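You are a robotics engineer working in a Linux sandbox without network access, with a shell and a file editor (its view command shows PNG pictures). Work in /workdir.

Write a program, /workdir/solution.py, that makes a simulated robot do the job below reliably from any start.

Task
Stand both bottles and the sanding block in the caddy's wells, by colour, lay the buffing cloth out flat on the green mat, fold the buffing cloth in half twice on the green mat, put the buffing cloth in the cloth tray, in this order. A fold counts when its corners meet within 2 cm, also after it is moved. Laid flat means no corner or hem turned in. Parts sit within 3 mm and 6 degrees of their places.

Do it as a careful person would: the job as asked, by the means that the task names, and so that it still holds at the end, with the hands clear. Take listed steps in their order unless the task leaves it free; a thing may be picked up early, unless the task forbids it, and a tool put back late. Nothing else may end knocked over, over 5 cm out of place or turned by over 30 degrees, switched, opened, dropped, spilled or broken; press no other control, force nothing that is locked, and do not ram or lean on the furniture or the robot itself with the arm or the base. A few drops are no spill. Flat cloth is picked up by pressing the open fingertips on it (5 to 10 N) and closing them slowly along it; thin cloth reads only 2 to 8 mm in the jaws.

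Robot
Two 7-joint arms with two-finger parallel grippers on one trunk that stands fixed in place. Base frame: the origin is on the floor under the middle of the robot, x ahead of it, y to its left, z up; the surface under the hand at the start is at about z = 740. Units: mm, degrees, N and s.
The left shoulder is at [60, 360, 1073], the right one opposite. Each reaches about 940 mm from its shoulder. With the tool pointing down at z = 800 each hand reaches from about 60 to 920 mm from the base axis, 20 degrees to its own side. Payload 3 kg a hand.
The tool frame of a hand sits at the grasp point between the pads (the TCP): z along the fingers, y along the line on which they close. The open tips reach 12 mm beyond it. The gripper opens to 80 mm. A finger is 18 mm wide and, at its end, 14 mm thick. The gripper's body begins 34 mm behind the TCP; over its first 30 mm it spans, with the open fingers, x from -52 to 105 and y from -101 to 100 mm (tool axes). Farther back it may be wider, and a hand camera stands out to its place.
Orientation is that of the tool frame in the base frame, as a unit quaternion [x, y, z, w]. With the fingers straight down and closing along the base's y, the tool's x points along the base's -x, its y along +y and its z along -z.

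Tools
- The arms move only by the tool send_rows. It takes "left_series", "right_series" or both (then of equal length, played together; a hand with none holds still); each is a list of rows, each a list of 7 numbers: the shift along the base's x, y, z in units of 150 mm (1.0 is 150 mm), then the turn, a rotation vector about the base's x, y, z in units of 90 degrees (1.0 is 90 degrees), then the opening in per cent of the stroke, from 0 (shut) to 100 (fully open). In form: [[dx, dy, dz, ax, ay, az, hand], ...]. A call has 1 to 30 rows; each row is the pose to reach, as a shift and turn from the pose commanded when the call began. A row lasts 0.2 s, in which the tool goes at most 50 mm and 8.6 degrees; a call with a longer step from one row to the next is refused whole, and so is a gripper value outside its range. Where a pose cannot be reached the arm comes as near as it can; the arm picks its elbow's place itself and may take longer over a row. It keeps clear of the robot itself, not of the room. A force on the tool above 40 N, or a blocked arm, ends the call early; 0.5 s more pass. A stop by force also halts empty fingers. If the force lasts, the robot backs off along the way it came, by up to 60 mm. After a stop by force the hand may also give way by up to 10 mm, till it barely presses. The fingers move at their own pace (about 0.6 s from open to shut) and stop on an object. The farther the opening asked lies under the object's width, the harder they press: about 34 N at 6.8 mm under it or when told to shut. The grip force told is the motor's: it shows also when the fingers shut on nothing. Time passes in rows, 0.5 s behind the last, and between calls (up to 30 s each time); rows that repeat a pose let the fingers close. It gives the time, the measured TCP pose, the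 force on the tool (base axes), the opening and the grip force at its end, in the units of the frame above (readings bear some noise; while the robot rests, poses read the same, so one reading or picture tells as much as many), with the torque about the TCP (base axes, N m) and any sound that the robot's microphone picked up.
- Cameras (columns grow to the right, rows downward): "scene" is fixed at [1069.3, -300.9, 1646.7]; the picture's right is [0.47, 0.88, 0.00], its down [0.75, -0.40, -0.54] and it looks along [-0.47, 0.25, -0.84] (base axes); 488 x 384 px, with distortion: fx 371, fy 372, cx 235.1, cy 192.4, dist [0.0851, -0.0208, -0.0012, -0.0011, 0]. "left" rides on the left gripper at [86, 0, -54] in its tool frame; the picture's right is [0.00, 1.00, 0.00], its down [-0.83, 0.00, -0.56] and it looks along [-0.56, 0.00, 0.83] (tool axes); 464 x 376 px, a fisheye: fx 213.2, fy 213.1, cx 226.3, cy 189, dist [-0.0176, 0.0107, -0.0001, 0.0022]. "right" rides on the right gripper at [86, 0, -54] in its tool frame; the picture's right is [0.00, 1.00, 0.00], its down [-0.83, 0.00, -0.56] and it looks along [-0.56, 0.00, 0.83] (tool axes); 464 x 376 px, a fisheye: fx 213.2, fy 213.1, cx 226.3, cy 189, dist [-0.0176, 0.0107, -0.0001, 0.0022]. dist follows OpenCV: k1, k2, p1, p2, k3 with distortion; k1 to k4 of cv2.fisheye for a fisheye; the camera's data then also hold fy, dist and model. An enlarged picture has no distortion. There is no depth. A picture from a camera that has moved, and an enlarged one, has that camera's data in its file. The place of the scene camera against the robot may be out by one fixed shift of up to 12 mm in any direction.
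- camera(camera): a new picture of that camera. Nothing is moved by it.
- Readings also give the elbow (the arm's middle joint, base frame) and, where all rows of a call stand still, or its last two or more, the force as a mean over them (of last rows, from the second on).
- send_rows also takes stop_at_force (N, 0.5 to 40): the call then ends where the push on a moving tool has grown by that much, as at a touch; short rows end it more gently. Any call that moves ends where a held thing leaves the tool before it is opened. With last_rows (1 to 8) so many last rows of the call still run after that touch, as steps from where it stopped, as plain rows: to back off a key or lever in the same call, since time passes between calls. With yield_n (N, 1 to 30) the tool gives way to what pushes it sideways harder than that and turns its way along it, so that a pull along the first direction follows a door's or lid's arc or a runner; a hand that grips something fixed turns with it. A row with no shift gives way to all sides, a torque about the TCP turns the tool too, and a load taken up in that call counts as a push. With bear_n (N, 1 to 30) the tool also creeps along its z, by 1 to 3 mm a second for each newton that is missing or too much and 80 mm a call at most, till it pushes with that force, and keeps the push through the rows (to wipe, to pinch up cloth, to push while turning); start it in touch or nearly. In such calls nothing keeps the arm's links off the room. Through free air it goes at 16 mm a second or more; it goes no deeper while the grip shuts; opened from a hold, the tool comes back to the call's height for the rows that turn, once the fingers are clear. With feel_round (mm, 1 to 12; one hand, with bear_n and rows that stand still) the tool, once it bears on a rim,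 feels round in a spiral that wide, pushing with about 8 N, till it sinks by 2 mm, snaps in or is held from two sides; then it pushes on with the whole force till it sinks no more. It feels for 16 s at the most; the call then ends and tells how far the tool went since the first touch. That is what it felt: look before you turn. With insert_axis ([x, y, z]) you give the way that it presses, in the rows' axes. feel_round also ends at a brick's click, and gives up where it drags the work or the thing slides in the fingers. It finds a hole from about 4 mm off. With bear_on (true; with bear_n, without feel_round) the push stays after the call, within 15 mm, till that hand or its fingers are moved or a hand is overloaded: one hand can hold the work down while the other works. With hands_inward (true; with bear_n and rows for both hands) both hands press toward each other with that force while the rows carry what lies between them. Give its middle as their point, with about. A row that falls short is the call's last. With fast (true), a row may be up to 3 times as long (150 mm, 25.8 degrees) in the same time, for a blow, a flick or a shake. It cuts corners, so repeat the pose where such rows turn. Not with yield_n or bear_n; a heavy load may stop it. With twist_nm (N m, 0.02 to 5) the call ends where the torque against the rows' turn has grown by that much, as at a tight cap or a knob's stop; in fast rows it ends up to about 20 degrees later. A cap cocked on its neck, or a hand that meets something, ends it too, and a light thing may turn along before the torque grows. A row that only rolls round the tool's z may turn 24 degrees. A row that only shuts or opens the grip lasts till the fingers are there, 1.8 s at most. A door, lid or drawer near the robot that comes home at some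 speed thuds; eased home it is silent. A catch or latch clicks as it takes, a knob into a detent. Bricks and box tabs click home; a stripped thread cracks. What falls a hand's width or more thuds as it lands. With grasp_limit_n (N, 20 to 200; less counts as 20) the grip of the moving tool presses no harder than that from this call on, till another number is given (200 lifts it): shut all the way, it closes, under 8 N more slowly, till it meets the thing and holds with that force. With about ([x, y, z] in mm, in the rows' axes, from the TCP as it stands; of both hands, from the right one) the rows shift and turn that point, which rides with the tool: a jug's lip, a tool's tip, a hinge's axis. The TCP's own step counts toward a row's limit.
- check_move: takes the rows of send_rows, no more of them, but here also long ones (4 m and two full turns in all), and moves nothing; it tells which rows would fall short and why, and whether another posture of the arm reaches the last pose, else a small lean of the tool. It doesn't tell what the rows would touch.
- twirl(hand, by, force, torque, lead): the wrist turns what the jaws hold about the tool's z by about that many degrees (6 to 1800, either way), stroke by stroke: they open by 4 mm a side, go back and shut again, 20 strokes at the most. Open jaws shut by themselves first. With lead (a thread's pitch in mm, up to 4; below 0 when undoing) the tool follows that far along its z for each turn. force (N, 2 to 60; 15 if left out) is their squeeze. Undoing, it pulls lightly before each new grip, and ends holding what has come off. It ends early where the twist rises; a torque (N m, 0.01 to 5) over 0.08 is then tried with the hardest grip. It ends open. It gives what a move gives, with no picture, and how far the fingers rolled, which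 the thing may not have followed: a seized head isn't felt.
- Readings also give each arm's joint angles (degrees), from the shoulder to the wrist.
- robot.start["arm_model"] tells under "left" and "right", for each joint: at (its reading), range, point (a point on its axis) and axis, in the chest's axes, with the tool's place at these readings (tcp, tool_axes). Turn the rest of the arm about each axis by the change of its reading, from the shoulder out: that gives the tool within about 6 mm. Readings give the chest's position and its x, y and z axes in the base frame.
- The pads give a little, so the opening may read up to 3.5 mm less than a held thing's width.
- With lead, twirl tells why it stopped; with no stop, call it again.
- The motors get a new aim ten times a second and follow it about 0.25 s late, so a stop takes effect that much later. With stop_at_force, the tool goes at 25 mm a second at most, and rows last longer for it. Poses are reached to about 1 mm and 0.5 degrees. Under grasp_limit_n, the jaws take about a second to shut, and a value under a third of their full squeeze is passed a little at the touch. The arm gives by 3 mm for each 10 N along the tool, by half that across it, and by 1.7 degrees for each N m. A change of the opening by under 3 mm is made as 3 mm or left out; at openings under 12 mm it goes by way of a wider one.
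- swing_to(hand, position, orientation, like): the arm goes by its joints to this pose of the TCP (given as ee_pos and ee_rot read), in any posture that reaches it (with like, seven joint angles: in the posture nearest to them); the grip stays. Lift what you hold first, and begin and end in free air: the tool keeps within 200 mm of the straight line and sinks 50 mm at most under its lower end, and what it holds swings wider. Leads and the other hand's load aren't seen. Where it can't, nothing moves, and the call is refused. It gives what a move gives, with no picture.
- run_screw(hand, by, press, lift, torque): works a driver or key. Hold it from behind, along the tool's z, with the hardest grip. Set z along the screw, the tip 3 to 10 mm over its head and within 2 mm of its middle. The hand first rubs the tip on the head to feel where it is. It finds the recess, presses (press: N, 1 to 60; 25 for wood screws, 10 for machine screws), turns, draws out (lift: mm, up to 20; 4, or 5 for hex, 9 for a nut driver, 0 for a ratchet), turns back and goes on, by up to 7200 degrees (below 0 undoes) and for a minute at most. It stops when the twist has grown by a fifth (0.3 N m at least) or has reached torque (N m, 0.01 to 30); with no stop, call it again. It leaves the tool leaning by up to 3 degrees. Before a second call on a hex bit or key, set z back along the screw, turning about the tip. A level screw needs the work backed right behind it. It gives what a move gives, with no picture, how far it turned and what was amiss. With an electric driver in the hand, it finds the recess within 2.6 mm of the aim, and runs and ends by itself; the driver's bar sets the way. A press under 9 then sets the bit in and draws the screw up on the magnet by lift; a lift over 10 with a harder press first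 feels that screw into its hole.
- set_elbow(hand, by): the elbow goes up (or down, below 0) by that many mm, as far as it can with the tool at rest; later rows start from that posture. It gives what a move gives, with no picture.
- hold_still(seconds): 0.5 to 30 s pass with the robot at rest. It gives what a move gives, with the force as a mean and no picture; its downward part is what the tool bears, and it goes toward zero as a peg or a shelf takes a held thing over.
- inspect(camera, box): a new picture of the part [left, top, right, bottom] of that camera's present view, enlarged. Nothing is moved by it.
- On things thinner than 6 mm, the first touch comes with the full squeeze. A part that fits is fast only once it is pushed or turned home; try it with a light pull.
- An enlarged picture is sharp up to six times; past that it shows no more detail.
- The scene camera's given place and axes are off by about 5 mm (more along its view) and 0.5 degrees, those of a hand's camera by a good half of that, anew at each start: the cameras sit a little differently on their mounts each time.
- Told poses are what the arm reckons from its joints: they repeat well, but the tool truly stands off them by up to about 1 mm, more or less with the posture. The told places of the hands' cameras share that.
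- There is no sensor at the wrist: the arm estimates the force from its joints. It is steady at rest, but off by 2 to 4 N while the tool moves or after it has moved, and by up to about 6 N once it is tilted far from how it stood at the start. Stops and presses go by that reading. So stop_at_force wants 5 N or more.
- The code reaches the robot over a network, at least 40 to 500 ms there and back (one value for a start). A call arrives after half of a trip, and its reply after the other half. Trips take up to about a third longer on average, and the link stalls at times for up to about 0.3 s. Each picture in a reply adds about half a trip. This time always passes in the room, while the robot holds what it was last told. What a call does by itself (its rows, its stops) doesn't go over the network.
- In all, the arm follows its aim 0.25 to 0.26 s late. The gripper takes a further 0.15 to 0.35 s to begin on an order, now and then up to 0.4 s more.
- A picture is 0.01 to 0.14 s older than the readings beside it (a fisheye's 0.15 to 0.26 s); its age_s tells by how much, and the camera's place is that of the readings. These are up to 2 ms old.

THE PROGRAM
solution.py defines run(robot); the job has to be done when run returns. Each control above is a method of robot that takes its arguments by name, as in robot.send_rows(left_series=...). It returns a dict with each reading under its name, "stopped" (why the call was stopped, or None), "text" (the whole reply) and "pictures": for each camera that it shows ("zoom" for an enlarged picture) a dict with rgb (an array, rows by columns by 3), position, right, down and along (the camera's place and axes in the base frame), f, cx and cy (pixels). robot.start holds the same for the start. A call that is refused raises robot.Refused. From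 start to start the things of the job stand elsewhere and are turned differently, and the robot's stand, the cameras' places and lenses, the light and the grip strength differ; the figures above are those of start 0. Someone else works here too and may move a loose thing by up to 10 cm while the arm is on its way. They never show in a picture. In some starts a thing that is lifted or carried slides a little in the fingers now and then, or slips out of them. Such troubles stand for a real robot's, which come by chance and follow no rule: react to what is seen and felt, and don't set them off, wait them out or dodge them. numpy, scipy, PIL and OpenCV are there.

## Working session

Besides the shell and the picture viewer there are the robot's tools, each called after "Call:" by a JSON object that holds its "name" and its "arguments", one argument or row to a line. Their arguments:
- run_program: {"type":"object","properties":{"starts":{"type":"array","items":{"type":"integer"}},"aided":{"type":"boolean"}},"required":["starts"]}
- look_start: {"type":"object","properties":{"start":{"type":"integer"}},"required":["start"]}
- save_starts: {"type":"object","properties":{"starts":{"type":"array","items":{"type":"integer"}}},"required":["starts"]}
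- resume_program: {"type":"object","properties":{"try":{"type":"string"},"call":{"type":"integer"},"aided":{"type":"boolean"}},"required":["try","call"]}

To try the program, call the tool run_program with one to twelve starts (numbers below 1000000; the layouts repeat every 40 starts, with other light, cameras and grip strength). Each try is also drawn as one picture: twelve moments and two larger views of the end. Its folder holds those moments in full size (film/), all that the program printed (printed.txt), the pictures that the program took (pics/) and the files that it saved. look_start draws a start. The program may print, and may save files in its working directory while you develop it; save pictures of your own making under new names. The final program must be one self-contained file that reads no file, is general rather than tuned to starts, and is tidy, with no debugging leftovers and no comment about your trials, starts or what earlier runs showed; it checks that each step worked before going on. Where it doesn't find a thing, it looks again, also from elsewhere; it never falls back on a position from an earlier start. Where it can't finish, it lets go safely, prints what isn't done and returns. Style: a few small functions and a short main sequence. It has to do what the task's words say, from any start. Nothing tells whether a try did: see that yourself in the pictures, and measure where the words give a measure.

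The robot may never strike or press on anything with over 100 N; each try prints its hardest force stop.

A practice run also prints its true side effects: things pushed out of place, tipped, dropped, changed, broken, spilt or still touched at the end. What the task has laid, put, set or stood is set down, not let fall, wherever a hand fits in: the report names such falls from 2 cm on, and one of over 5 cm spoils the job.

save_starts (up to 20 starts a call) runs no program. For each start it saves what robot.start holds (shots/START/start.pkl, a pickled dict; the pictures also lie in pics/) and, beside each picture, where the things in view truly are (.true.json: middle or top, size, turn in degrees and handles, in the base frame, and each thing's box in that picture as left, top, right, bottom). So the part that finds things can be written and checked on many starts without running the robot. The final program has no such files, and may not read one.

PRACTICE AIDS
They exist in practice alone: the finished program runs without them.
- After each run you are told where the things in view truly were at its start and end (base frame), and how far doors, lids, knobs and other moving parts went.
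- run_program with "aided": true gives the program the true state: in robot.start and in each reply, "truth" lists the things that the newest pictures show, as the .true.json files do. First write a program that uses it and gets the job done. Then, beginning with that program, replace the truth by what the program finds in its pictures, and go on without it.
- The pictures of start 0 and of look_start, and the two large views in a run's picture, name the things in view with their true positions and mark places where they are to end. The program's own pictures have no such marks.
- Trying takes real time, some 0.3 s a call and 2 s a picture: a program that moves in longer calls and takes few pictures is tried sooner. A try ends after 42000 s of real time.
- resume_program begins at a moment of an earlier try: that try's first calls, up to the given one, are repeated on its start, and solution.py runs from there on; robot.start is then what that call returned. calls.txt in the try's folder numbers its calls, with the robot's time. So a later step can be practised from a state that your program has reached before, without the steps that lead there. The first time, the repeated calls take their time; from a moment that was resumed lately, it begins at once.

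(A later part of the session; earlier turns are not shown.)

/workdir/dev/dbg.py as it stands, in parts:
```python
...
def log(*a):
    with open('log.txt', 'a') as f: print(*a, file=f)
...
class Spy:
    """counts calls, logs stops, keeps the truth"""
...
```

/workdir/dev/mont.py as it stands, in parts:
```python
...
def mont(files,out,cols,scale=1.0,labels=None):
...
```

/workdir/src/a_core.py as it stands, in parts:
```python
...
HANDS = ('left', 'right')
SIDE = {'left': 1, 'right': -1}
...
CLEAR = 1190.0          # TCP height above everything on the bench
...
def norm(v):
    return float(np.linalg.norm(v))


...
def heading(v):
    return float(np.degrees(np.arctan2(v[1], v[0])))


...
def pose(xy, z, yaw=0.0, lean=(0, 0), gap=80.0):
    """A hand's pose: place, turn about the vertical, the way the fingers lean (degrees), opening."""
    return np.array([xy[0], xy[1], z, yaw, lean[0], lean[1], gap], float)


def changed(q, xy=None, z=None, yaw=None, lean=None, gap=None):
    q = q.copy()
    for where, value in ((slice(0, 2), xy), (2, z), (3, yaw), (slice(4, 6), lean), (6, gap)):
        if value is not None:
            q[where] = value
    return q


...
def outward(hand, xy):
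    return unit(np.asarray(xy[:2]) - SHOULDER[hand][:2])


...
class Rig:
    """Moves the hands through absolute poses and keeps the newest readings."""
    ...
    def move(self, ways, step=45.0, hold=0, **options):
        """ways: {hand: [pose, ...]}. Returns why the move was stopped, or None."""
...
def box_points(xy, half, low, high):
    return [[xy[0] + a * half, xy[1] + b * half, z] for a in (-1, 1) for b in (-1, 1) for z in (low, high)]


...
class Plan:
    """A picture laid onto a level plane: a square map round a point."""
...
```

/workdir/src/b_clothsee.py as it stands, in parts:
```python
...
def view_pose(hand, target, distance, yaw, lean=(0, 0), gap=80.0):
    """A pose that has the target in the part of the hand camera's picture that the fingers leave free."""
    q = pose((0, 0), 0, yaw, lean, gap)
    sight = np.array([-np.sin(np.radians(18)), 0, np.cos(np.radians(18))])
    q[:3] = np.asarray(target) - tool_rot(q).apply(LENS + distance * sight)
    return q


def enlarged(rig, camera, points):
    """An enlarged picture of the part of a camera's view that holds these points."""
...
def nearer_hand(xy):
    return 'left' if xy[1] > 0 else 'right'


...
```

View /workdir/dev/m2.png

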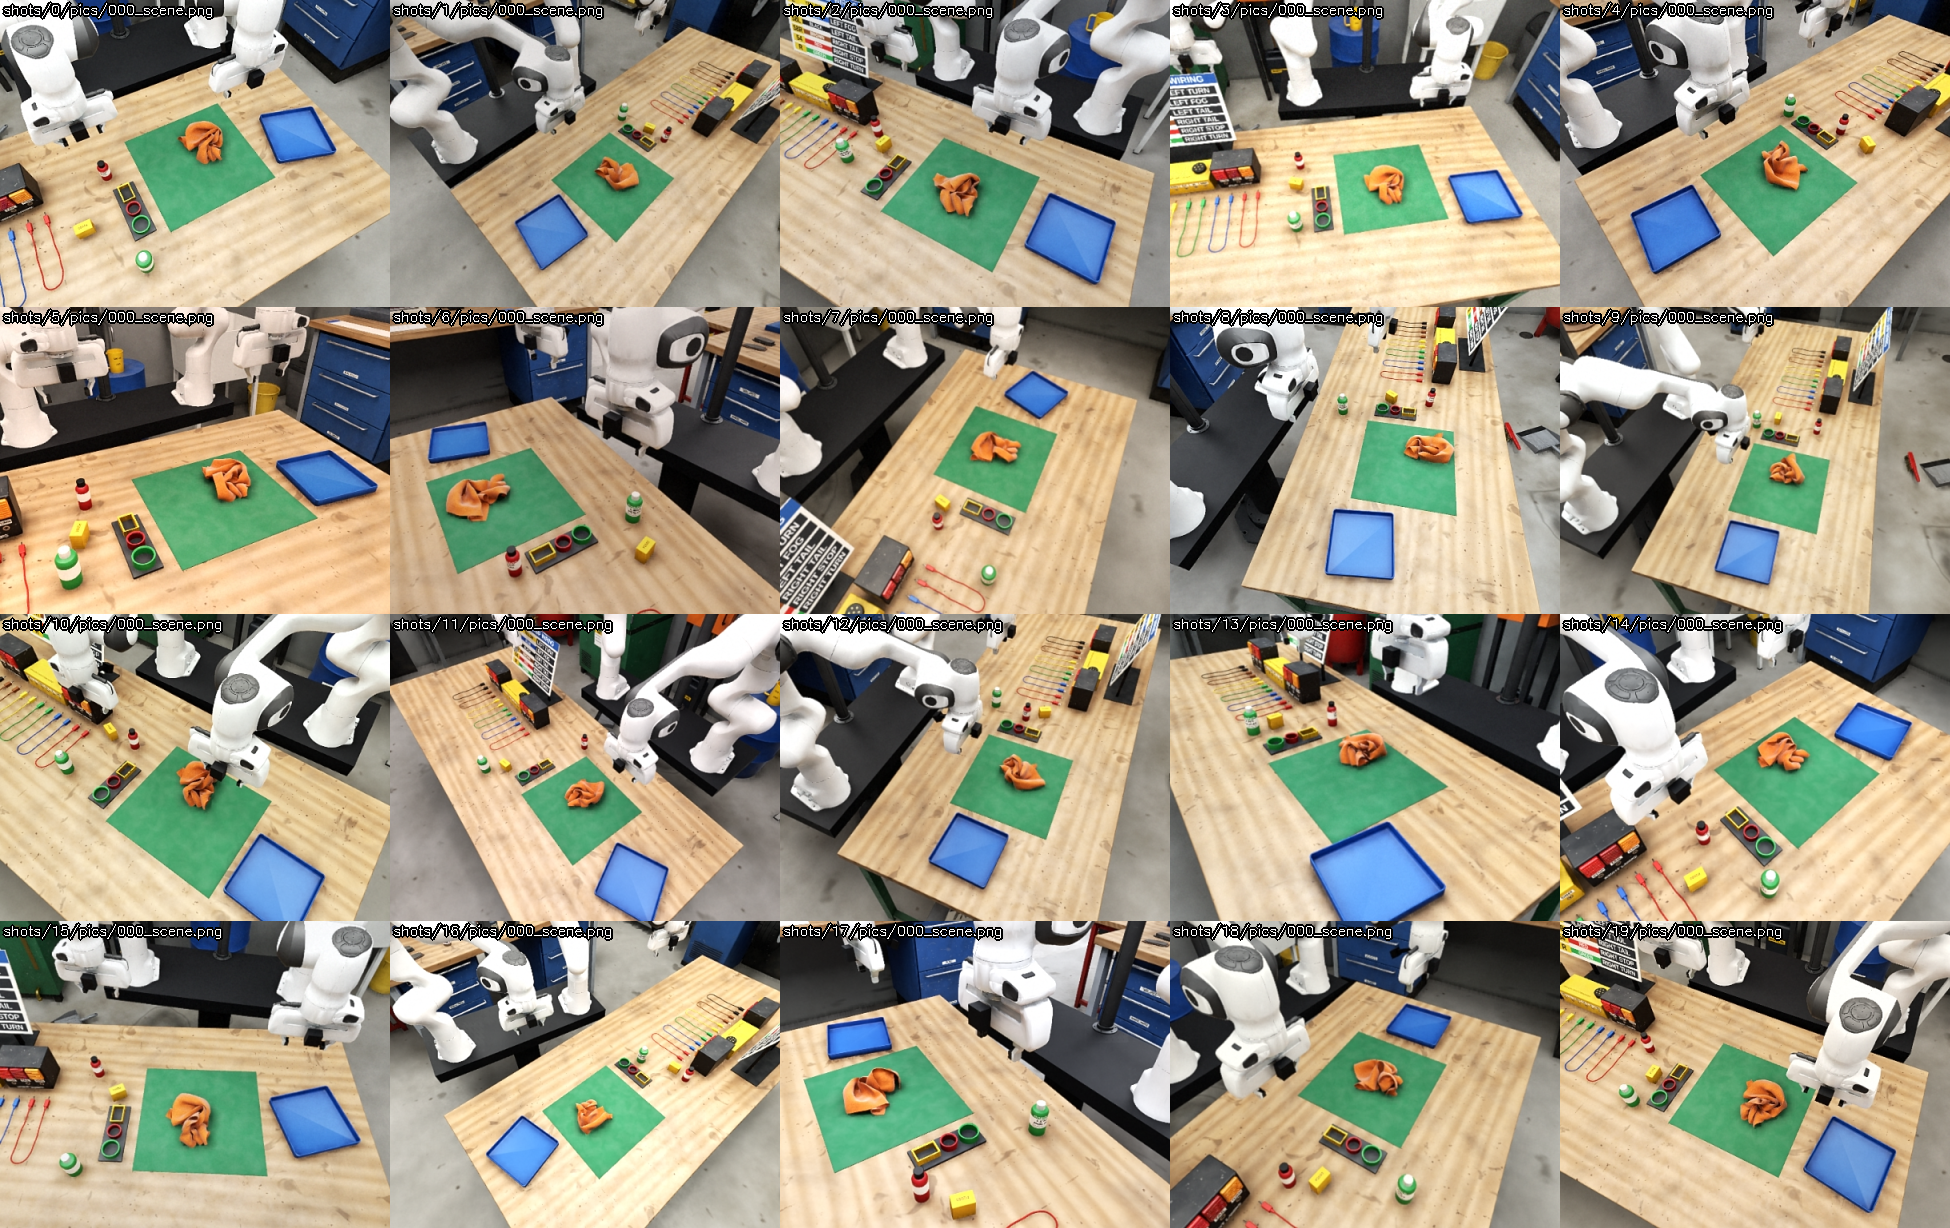

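```bash
cd /workdir && cat > dev/e7.py <<'EOF'


def run(robot):
    robot=Spy(robot); rig=Rig(robot); robot.rig=rig
    T={}
    def keep(r):
        for t in r.get('truth',[]): T[t['name']+('_top' if 'top' in t else '')]=t
    keep(robot.start)
    rig.move({h:[changed(rig.aim[h],z=CLEAR),pose((480,300*SIDE[h]),CLEAR,0)] for h in HANDS},hold=1)
    out={}
    for h in HANDS:
        r=robot.camera(camera=h); keep(r); out[h]=r['pictures'][h]; log(h,rig.read[h+'_joint angles'])
    c=np.array(T['polishing caddy']['centre']); h=nearer_hand(c)
    for n in ('polishing caddy','polish bottle','sealant bottle','sanding block'):
        c=np.array(T[n]['centre']); half=110 if 'caddy' in n else 40
        o=outward(h,c)
        rig.move({h:[view_pose(h,c,300,heading(o),15*o)]},hold=1); log(n,rig.read[h+'_joint angles'])
        out[n]=enlarged(rig,h,box_points(c,half,740,840))
    pickle.dump((out,T),open('views.pkl','wb'))
EOF
cat src/a_core.py src/b_clothsee.py src/c_spread.py dev/dbg.py dev/e7.py > solution.py; python3 -c "
import pickle;d=pickle.load(open('shots/0/start.pkl','rb'));print(d['arm_model'])"
```

```text
{'left': {'at': [19.34, 13.8, 5.39, 103.15, -1.46, 63.12, 25.25], 'range': [[-164.0, 164.0], [-99.0, 99.0], [-164.0, 164.0], [6.0, 174.0], [-164.0, 164.0], [-33.0, 179.0], [-209.0, 119.0]], 'point': [[60.0, 360.0, 0.0], [60.0, 360.0, 0.0], [131.1, 335.0, 306.9], [203.8, 301.3, 287.3], [548.3, 141.3, 187.2], [548.3, 141.3, 187.2], [627.9, 103.8, 80.2]], 'axis': [[0.0, 0.0, -1.0], [0.3312, 0.9436, 0.0], [-0.2251, 0.079, -0.9711], [0.4158, 0.9092, -0.0224], [-0.8068, 0.3802, 0.4523], [0.4263, 0.9046, 0.0002], [0.0, -0.0002, 1.0]], 'slides': [False, False, False, False, False, False, False], 'tcp': [627.9, 103.8, -19.8], 'tool_axes': [[-1.0, -0.0002, 0.0], [-0.0002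, 1.0, 0.0002], [0.0, 0.0002, -1.0]]}, 'right': {'at': [0.34, -5.86, 3.24, 134.11, 0.41, 51.75, 3.29], 'range': [[-164.0, 164.0], [-99.0, 99.0], [-164.0, 164.0], [6.0, 174.0], [-164.0, 164.0], [-33.0, 179.0], [-209.0, 119.0]], 'point': [[60.0, -360.0, 0.0], [60.0, -360.0, 0.0], [27.7, -360.2, 314.3], [109.6, -355.0, 322.8], [461.6, -334.1, 149.8], [461.6, -334.1, 149.8], [549.5, -329.1, 42.8]], 'axis': [[0.0, 0.0, 1.0], [-0.006, 1.0, 0.0], [-0.1021, -0.0006, 0.9948], [-0.0621, 0.9981, -0.0058], [0.784, 0.0452, -0.6191], [-0.0577, 0.9983, -0.0001], [-0.0001, -0.0001, -1.0]], 'slides': [False, False, False, False, False, False, False], 'tcp': [549.5, -329.1, -57.2], 'tool_axes': [[-1.0, -0.0003, 0.0001], [-0.0003, 1.0, -0.0001], [-0.0001, -0.0001, -1.0]]}}
```

Call:
{"name": "run_program", "arguments": {
  "starts": [0,1,5],
  "aided": true
}}

```text
start 0: the program ran to its end; ended at 12 s after 11 calls; force stops 0; side effects: none; picture: runs/009_start0/film.png
truly, at the start (base frame, mm): polish bottle middle [852.0, -316.0, 790.0], turned -155.0 degrees; sealant bottle middle [525.0, -319.0, 786.0], turned 58.0 degrees; sanding block middle [676.0, -437.0, 763.0], turned -91.0 degrees; buffing cloth middle [568.0, 45.0, 763.0], its own corners [[608.0, -19.0, 743.0], [663.0, 52.0, 767.0], [519.0, 28.0, 743.0], [504.0, -41.0, 753.0]], 22% lying open; green mat top [609.0, -15.0, 742.0], turned 90.0 degrees; cloth tray top [691.0, 353.0, 744.0], turned 73.0 degrees; polishing caddy middle [680.0, -285.0, 754.0], turned -180.0 degrees; red plug middle [583.0, -530.0, 746.0], turned 90.0 degrees; right lamp cluster middle [485.0, -601.0, 804.0], turned 90.0 degrees; red plug middle [583.0, -580.0, 746.0], turned 90.0 degrees; red test lead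 middle [702.0, -555.0, 742.0]; cloth tray middle [691.0, 353.0, 752.0], turned 73.0 degrees; blue plug middle [583.0, -630.0, 746.0], turned 90.0 degrees; blue plug middle [583.0, -680.0, 746.0], turned 90.0 degrees
truly, at the end (base frame, mm): polish bottle middle [852.0, -316.0, 790.0], turned -155.0 degrees; sealant bottle middle [525.0, -319.0, 786.0], turned 58.0 degrees; sanding block middle [676.0, -437.0, 763.0], turned -91.0 degrees; buffing cloth middle [568.0, 45.0, 763.0], its own corners [[608.0, -19.0, 743.0], [663.0, 52.0, 767.0], [519.0, 28.0, 743.0], [504.0, -41.0, 753.0]], 22% lying open; green mat top [609.0, -15.0, 742.0], turned 90.0 degrees; cloth tray top [691.0, 353.0, 744.0], turned 73.0 degrees; red plug middle [583.0, -530.0, 746.0], turned 90.0 degrees; right lamp cluster middle [485.0, -601.0, 804.0], turned 90.0 degrees; red plug middle [583.0, -580.0, 746.0], turned 90.0 degrees; polishing caddy middle [680.0, -285.0, 754.0], turned -180.0 degrees; red test lead middle [702.0, -555.0, 742.0]; blue plug middle [583.0, -630.0, 746.0], turned 90.0 degrees; blue test lead middle [702.0, -655.0, 742.0]; blue plug middle [583.0, -680.0, 746.0], turned 90.0 degrees; green plug middle [583.0, -730.0, 746.0], turned 90.0 degrees; breakout box middle [477.0, -806.0, 786.0], turned 90.0 degrees

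start 1: the program crashed; ended at 4 s after 3 calls; force stops 0; side effects: none; picture: runs/009_start1/film.png
truly, at the start (base frame, mm): polish bottle middle [469.0, 362.0, 790.0], turned 165.0 degrees; sealant bottle middle [713.0, 391.0, 786.0], turned 54.0 degrees; sanding block middle [623.0, 385.0, 763.0], turned 14.0 degrees; buffing cloth middle [671.0, 64.0, 763.0], its own corners [[608.0, 93.0, 746.0], [598.0, 2.0, 760.0], [724.0, 95.0, 743.0], [688.0, 166.0, 743.0]], 23% lying open; green mat top [676.0, 40.0, 742.0], turned -90.0 degrees; cloth tray top [654.0, -304.0, 744.0], turned -99.0 degrees; blue test lead middle [590.0, 681.0, 742.0]; cloth tray middle [654.0, -304.0, 752.0], turned -99.0 degrees; red test lead middle [590.0, 581.0, 742.0]
truly, at the end (base frame, mm): polish bottle middle [469.0, 362.0, 790.0], turned 165.0 degrees; sealant bottle middle [713.0, 391.0, 786.0], turned 54.0 degrees; sanding block middle [623.0, 385.0, 763.0], turned 14.0 degrees; buffing cloth middle [671.0, 64.0, 763.0], its own corners [[608.0, 93.0, 746.0], [598.0, 2.0, 760.0], [724.0, 95.0, 743.0], [688.0, 166.0, 743.0]], 23% lying open; green mat top [676.0, 40.0, 742.0], turned -90.0 degrees; cloth tray top [654.0, -304.0, 744.0], turned -99.0 degrees
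Traceback (most recent call last):
  File "solution.py", line 609, in run
    c=np.array(T['polishing caddy']['centre']); h=nearer_hand(c)
               ~^^^^^^^^^^^^^^^^^^^
KeyError: 'polishing caddy'

start 5: the program ran to its end; ended at 15 s after 11 calls; force stops 0; side effects: none; picture: runs/009_start5/film.png
truly, at the start (base frame, mm): polish bottle middle [763.0, -383.0, 790.0], turned -50.0 degrees; sealant bottle middle [537.0, -292.0, 786.0], turned -34.0 degrees; sanding block middle [659.0, -336.0, 763.0], turned -30.0 degrees; buffing cloth middle [646.0, 117.0, 762.0], its own corners [[696.0, 48.0, 743.0], [738.0, 115.0, 757.0], [568.0, 120.0, 743.0], [608.0, 59.0, 754.0]], 24% lying open; green mat top [686.0, 50.0, 742.0], turned 86.0 degrees; cloth tray top [773.0, 383.0, 744.0], turned 80.0 degrees; right lamp cluster middle [518.0, -525.0, 804.0], turned 86.0 degrees; red plug middle [621.0, -462.0, 746.0], turned 86.0 degrees; cloth tray middle [773.0, 383.0, 752.0], turned 80.0 degrees; polishing caddy middle [736.0, -225.0, 754.0], turned 176.0 degrees; red plug middle [617.0, -512.0, 746.0], turned 86.0 degrees
truly, at the end (base frame, mm): polish bottle middle [763.0, -383.0, 790.0], turned -50.0 degrees; sealant bottle middle [537.0, -292.0, 786.0], turned -34.0 degrees; sanding block middle [659.0, -336.0, 763.0], turned -30.0 degrees; buffing cloth middle [646.0, 117.0, 762.0], its own corners [[696.0, 48.0, 743.0], [738.0, 115.0, 757.0], [568.0, 120.0, 743.0], [608.0, 59.0, 754.0]], 24% lying open; green mat top [686.0, 50.0, 742.0], turned 86.0 degrees; cloth tray top [773.0, 383.0, 744.0], turned 80.0 degrees; right lamp cluster middle [518.0, -525.0, 804.0], turned 86.0 degrees; red plug middle [621.0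, -462.0, 746.0], turned 86.0 degrees; red plug middle [617.0, -512.0, 746.0], turned 86.0 degrees; polishing caddy middle [736.0, -225.0, 754.0], turned 176.0 degrees; red test lead middle [737.0, -496.0, 742.0]; blue plug middle [613.0, -562.0, 746.0], turned 86.0 degrees; blue plug middle [610.0, -611.0, 746.0], turned 86.0 degrees; blue test lead middle [730.0, -595.0, 742.0]; green plug middle [606.0, -661.0, 746.0], turned 86.0 degrees
```

```bash
cd /workdir && cat runs/009_start0/log.txt; python3 -c "
import pickle,sys;sys.path.insert(0,'dev');from mont import mont
I=[];L=[]
for s in (0,5):
    o,T=pickle.load(open(f'runs/009_start{s}/views.pkl','rb'))
    for k,v in o.items(): I.append(v['rgb'][:,:,::-1]);L.append(k)
mont(I,'dev/m1.png',4,1,L)
"
```

```text
left [11.3, -24.7, -2.7, 126.5, -1.1, 78.2, 9.2]
right [2.1, -24.7, 5.0, 126.4, 2.1, 78.2, 6.2]
polishing caddy [2.0, 3.4, 4.8, 134.6, -0.4, 27.2, 0.0]
polish bottle [1.0, 27.0, 2.6, 94.2, -1.8, 43.8, 1.2]
sealant bottle [2.4, -27.3, 3.1, 161.3, 2.5, 30.9, -1.6]
sanding block [-5.1, 2.0, -2.0, 134.9, -0.4, 28.2, 0.2]
```

View /workdir/dev/m1.png

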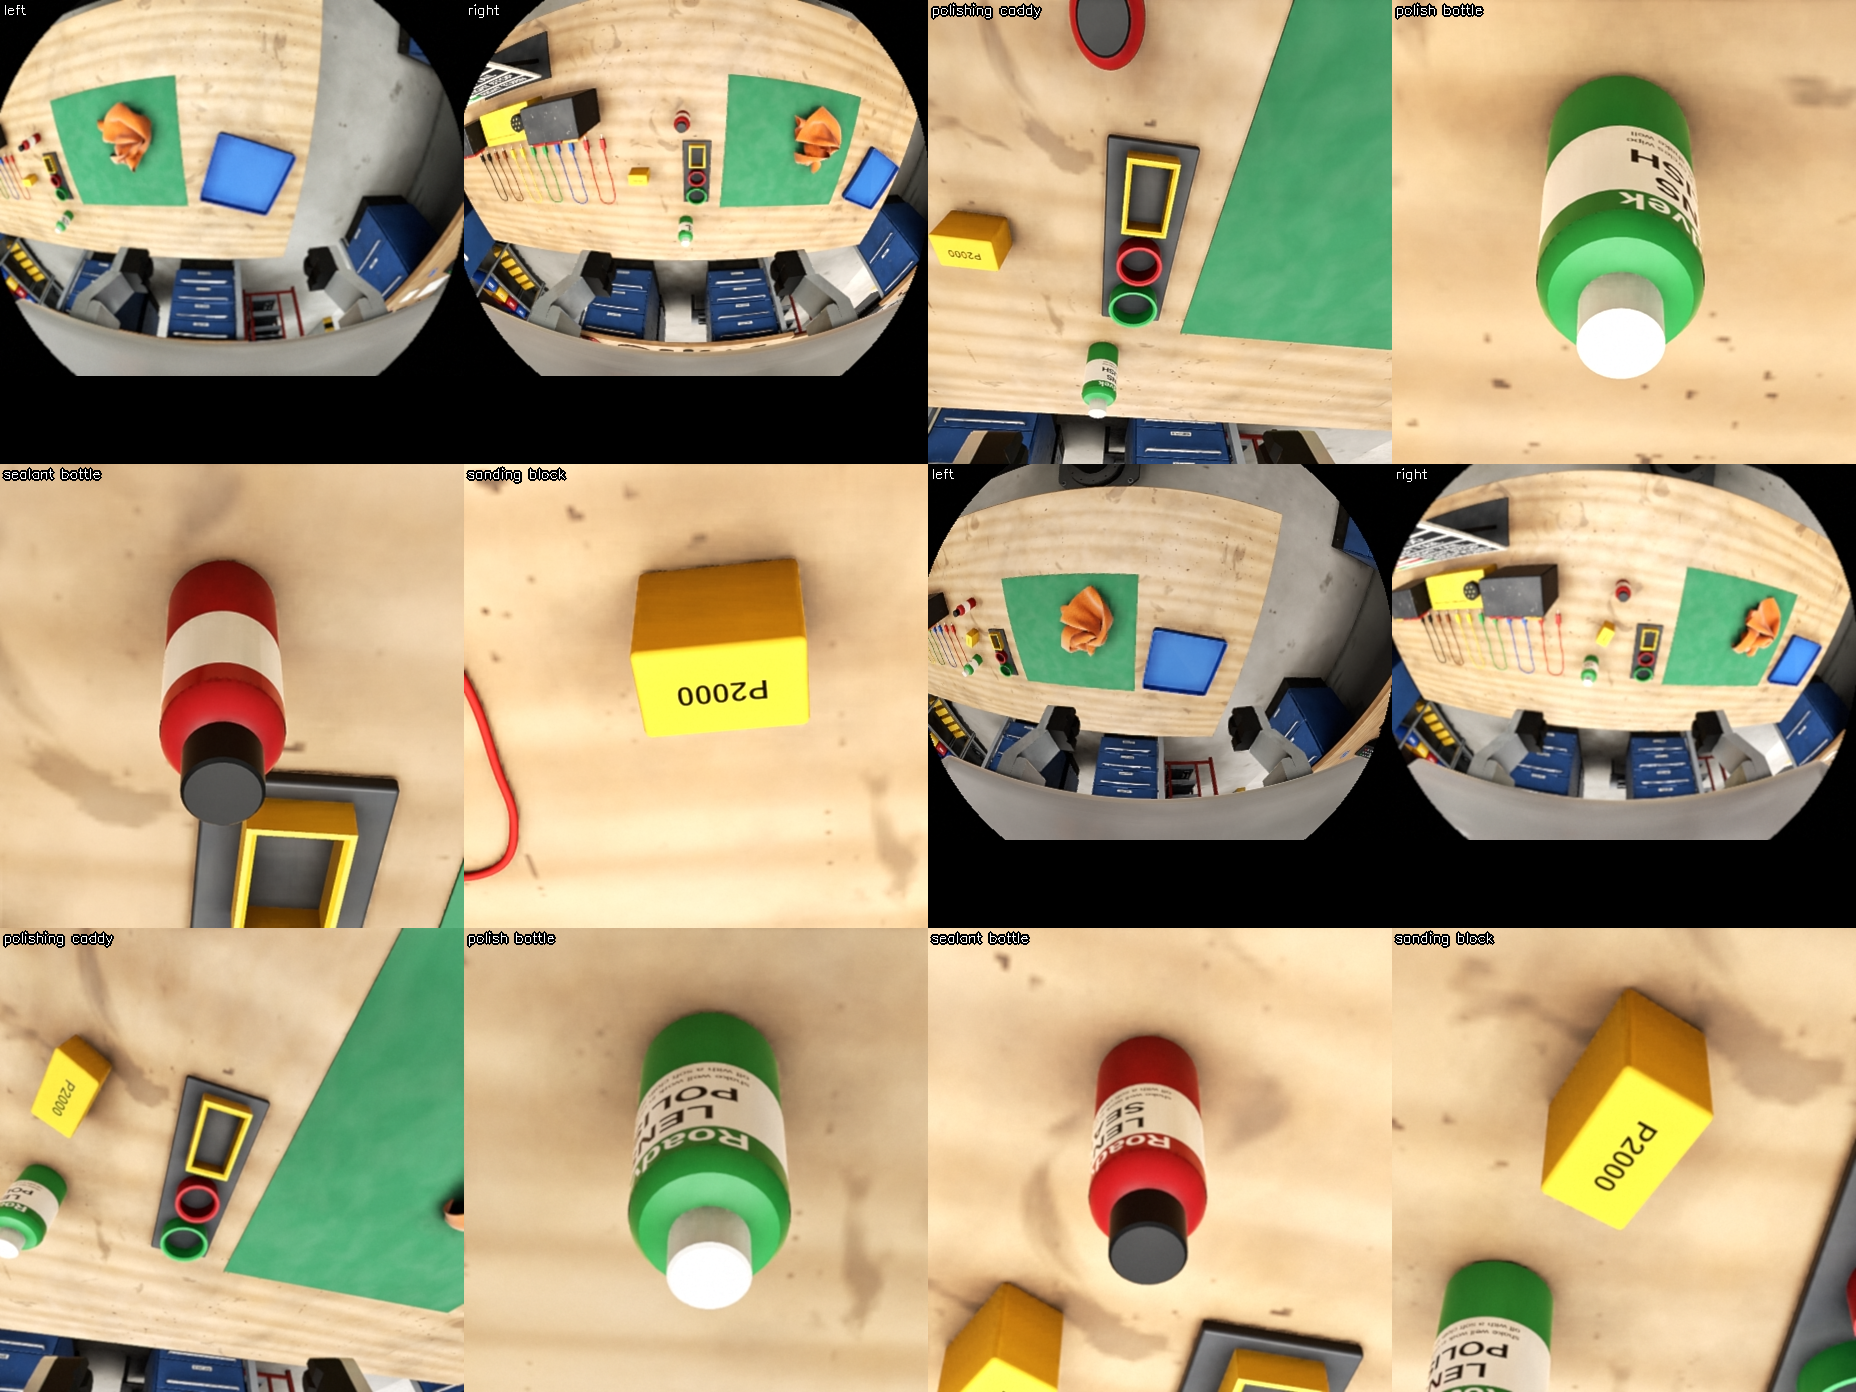

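```bash
cd /workdir && cat > dev/meas.py <<'EOF'
import pickle,sys;sys.path.insert(0,'dev');from mont import mont
exec(open('src/a_core.py').read())
def ray(c,u,v): return c['right']*(u-c['cx'])/c['f']+c['down']*(v-c['cy'])/c['f']+c['along']
o,T=pickle.load(open('runs/009_start0/views.pkl','rb'))
for c in o.values():
    for k in ('position','right','down','along'): c[k]=np.array(c[k])
def onaxis(c,xy,u,v,r=0):
    d=ray(c,u,v); D=norm(np.array(xy[:2])-c['position'][:2])-r; t=D/norm(d[:2]); return (c['position'][2]+t*d[2]-740).round(1), (t/c['f']).round(3)
c=o['polish bottle'];xy=T['polish bottle']['centre']
print('polish foot',onaxis(c,xy,228,75,22),'label',onaxis(c,xy,228,125,22),onaxis(c,xy,228,189,22),'shoulder',onaxis(c,xy,228,213,22),'cap foot',onaxis(c,xy,228,269,11),'cap top',onaxis(c,xy,229,343,0),'capw',88)
c=o['sealant bottle'];xy=T['sealant bottle']['centre']
print('seal foot',onaxis(c,xy,222,96,17),'label',onaxis(c,xy,222,147,17),onaxis(c,xy,222,198,17),'shoulder',onaxis(c,xy,222,218,17),'cap foot',onaxis(c,xy,222,257,11),'cap top',onaxis(c,xy,223,326,0),'capw',85)
I=[]
for s in (0,5):
    o,T=pickle.load(open(f'runs/009_start{s}/views.pkl','rb'))
    p=Plan(o['polishing caddy'],T['polishing caddy']['centre'],110,768,0.25); im=p.rgb[:,:,::-1].copy()
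    M=cv2.getRotationMatrix2D((440,440),T['polishing caddy']['yaw']-180,1); im=cv2.warpAffine(im,M,(880,880))[260:620]
    for x in range(0,880,40): cv2.line(im,(x,172),(x,188),(255,255,255),1)
    for y in range(20,360,40): cv2.line(im,(220,y),(236,y),(255,255,255),1)
    I.append(im)
mont(I,'dev/m1.png',1,1.5)
EOF
python3 dev/meas.py
```

```text
Traceback (most recent call last):
  File "/workdir/dev/meas.py", line 10, in <module>
    print('polish foot',onaxis(c,xy,228,75,22),'label',onaxis(c,xy,228,125,22),onaxis(c,xy,228,189,22),'shoulder',onaxis(c,xy,228,213,22),'cap foot',onaxis(c,xy,228,269,11),'cap top',onaxis(c,xy,229,343,0),'capw',88)
                        ~~~~~~^^^^^^^^^^^^^^^^
  File "/workdir/dev/meas.py", line 8, in onaxis
    d=ray(c,u,v); D=norm(np.array(xy[:2])-c['position'][:2])-r; t=D/norm(d[:2]); return (c['position'][2]+t*d[2]-740).round(1), (t/c['f']).round(3)
                                                                                                                                ^^^^^^^^^^^^^^^^
AttributeError: 'float' object has no attribute 'round'
```

View /workdir/dev/m1.png

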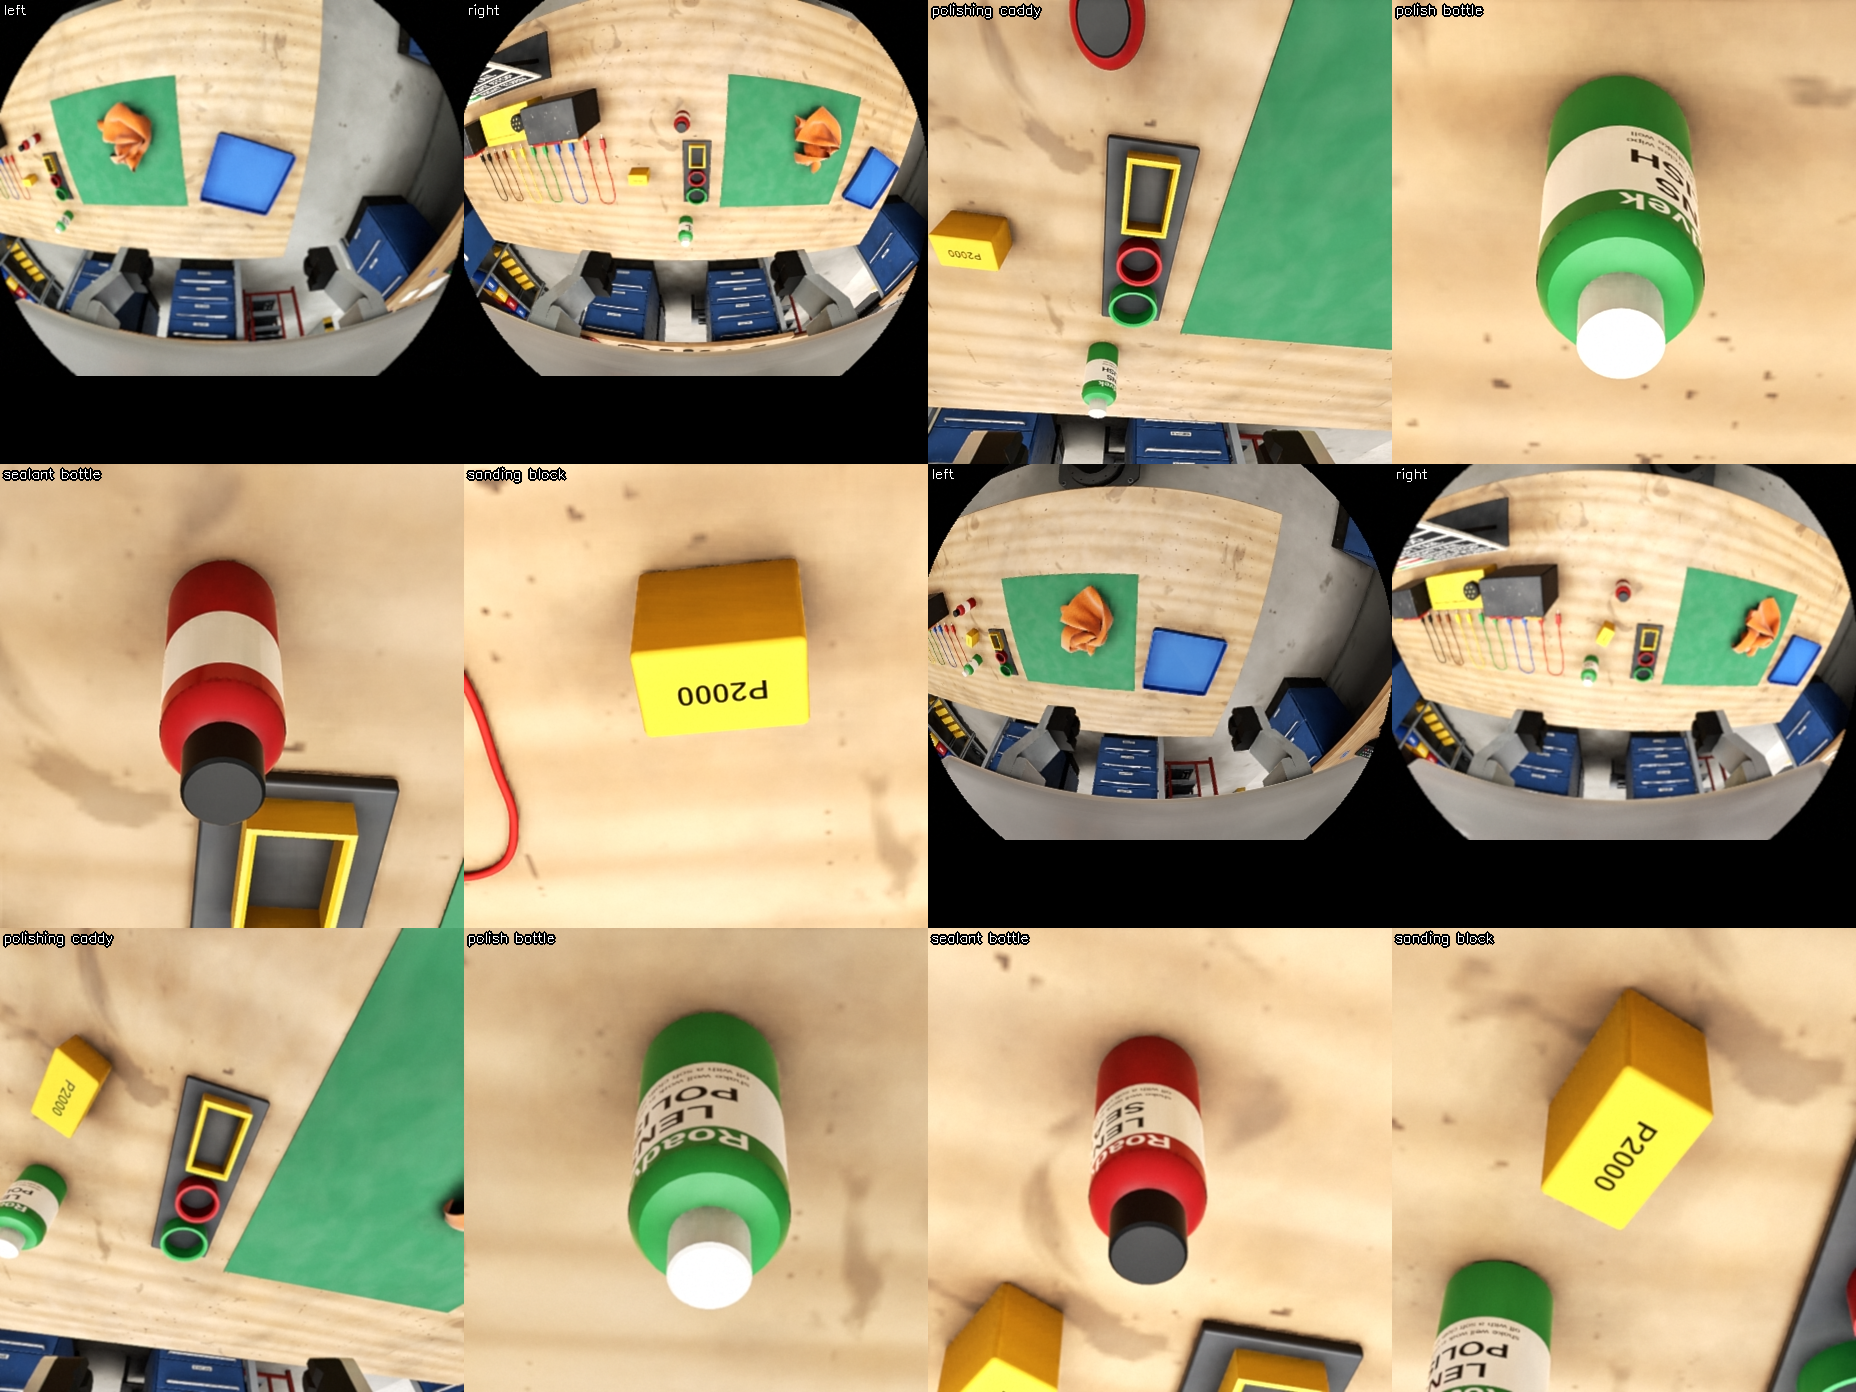

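```bash
cd /workdir && sed -i "s/(t\/c\['f'\]).round(3)/round(t\/c['f'],3)/; s/1,1.5)/1,1)/" dev/meas.py && python3 dev/meas.py
```

```text
polish foot (np.float64(0.7), 0.301) label (np.float64(30.9), 0.282) (np.float64(64.3), 0.26) shoulder (np.float64(75.6), 0.253) cap foot (np.float64(83.8), 0.256) cap top (np.float64(99.8), 0.254) capw 88
seal foot (np.float64(1.8), 0.307) label (np.float64(32.3), 0.287) (np.float64(59.0), 0.269) shoulder (np.float64(68.6), 0.263) cap foot (np.float64(77.4), 0.262) cap top (np.float64(92.1), 0.261) capw 85
```

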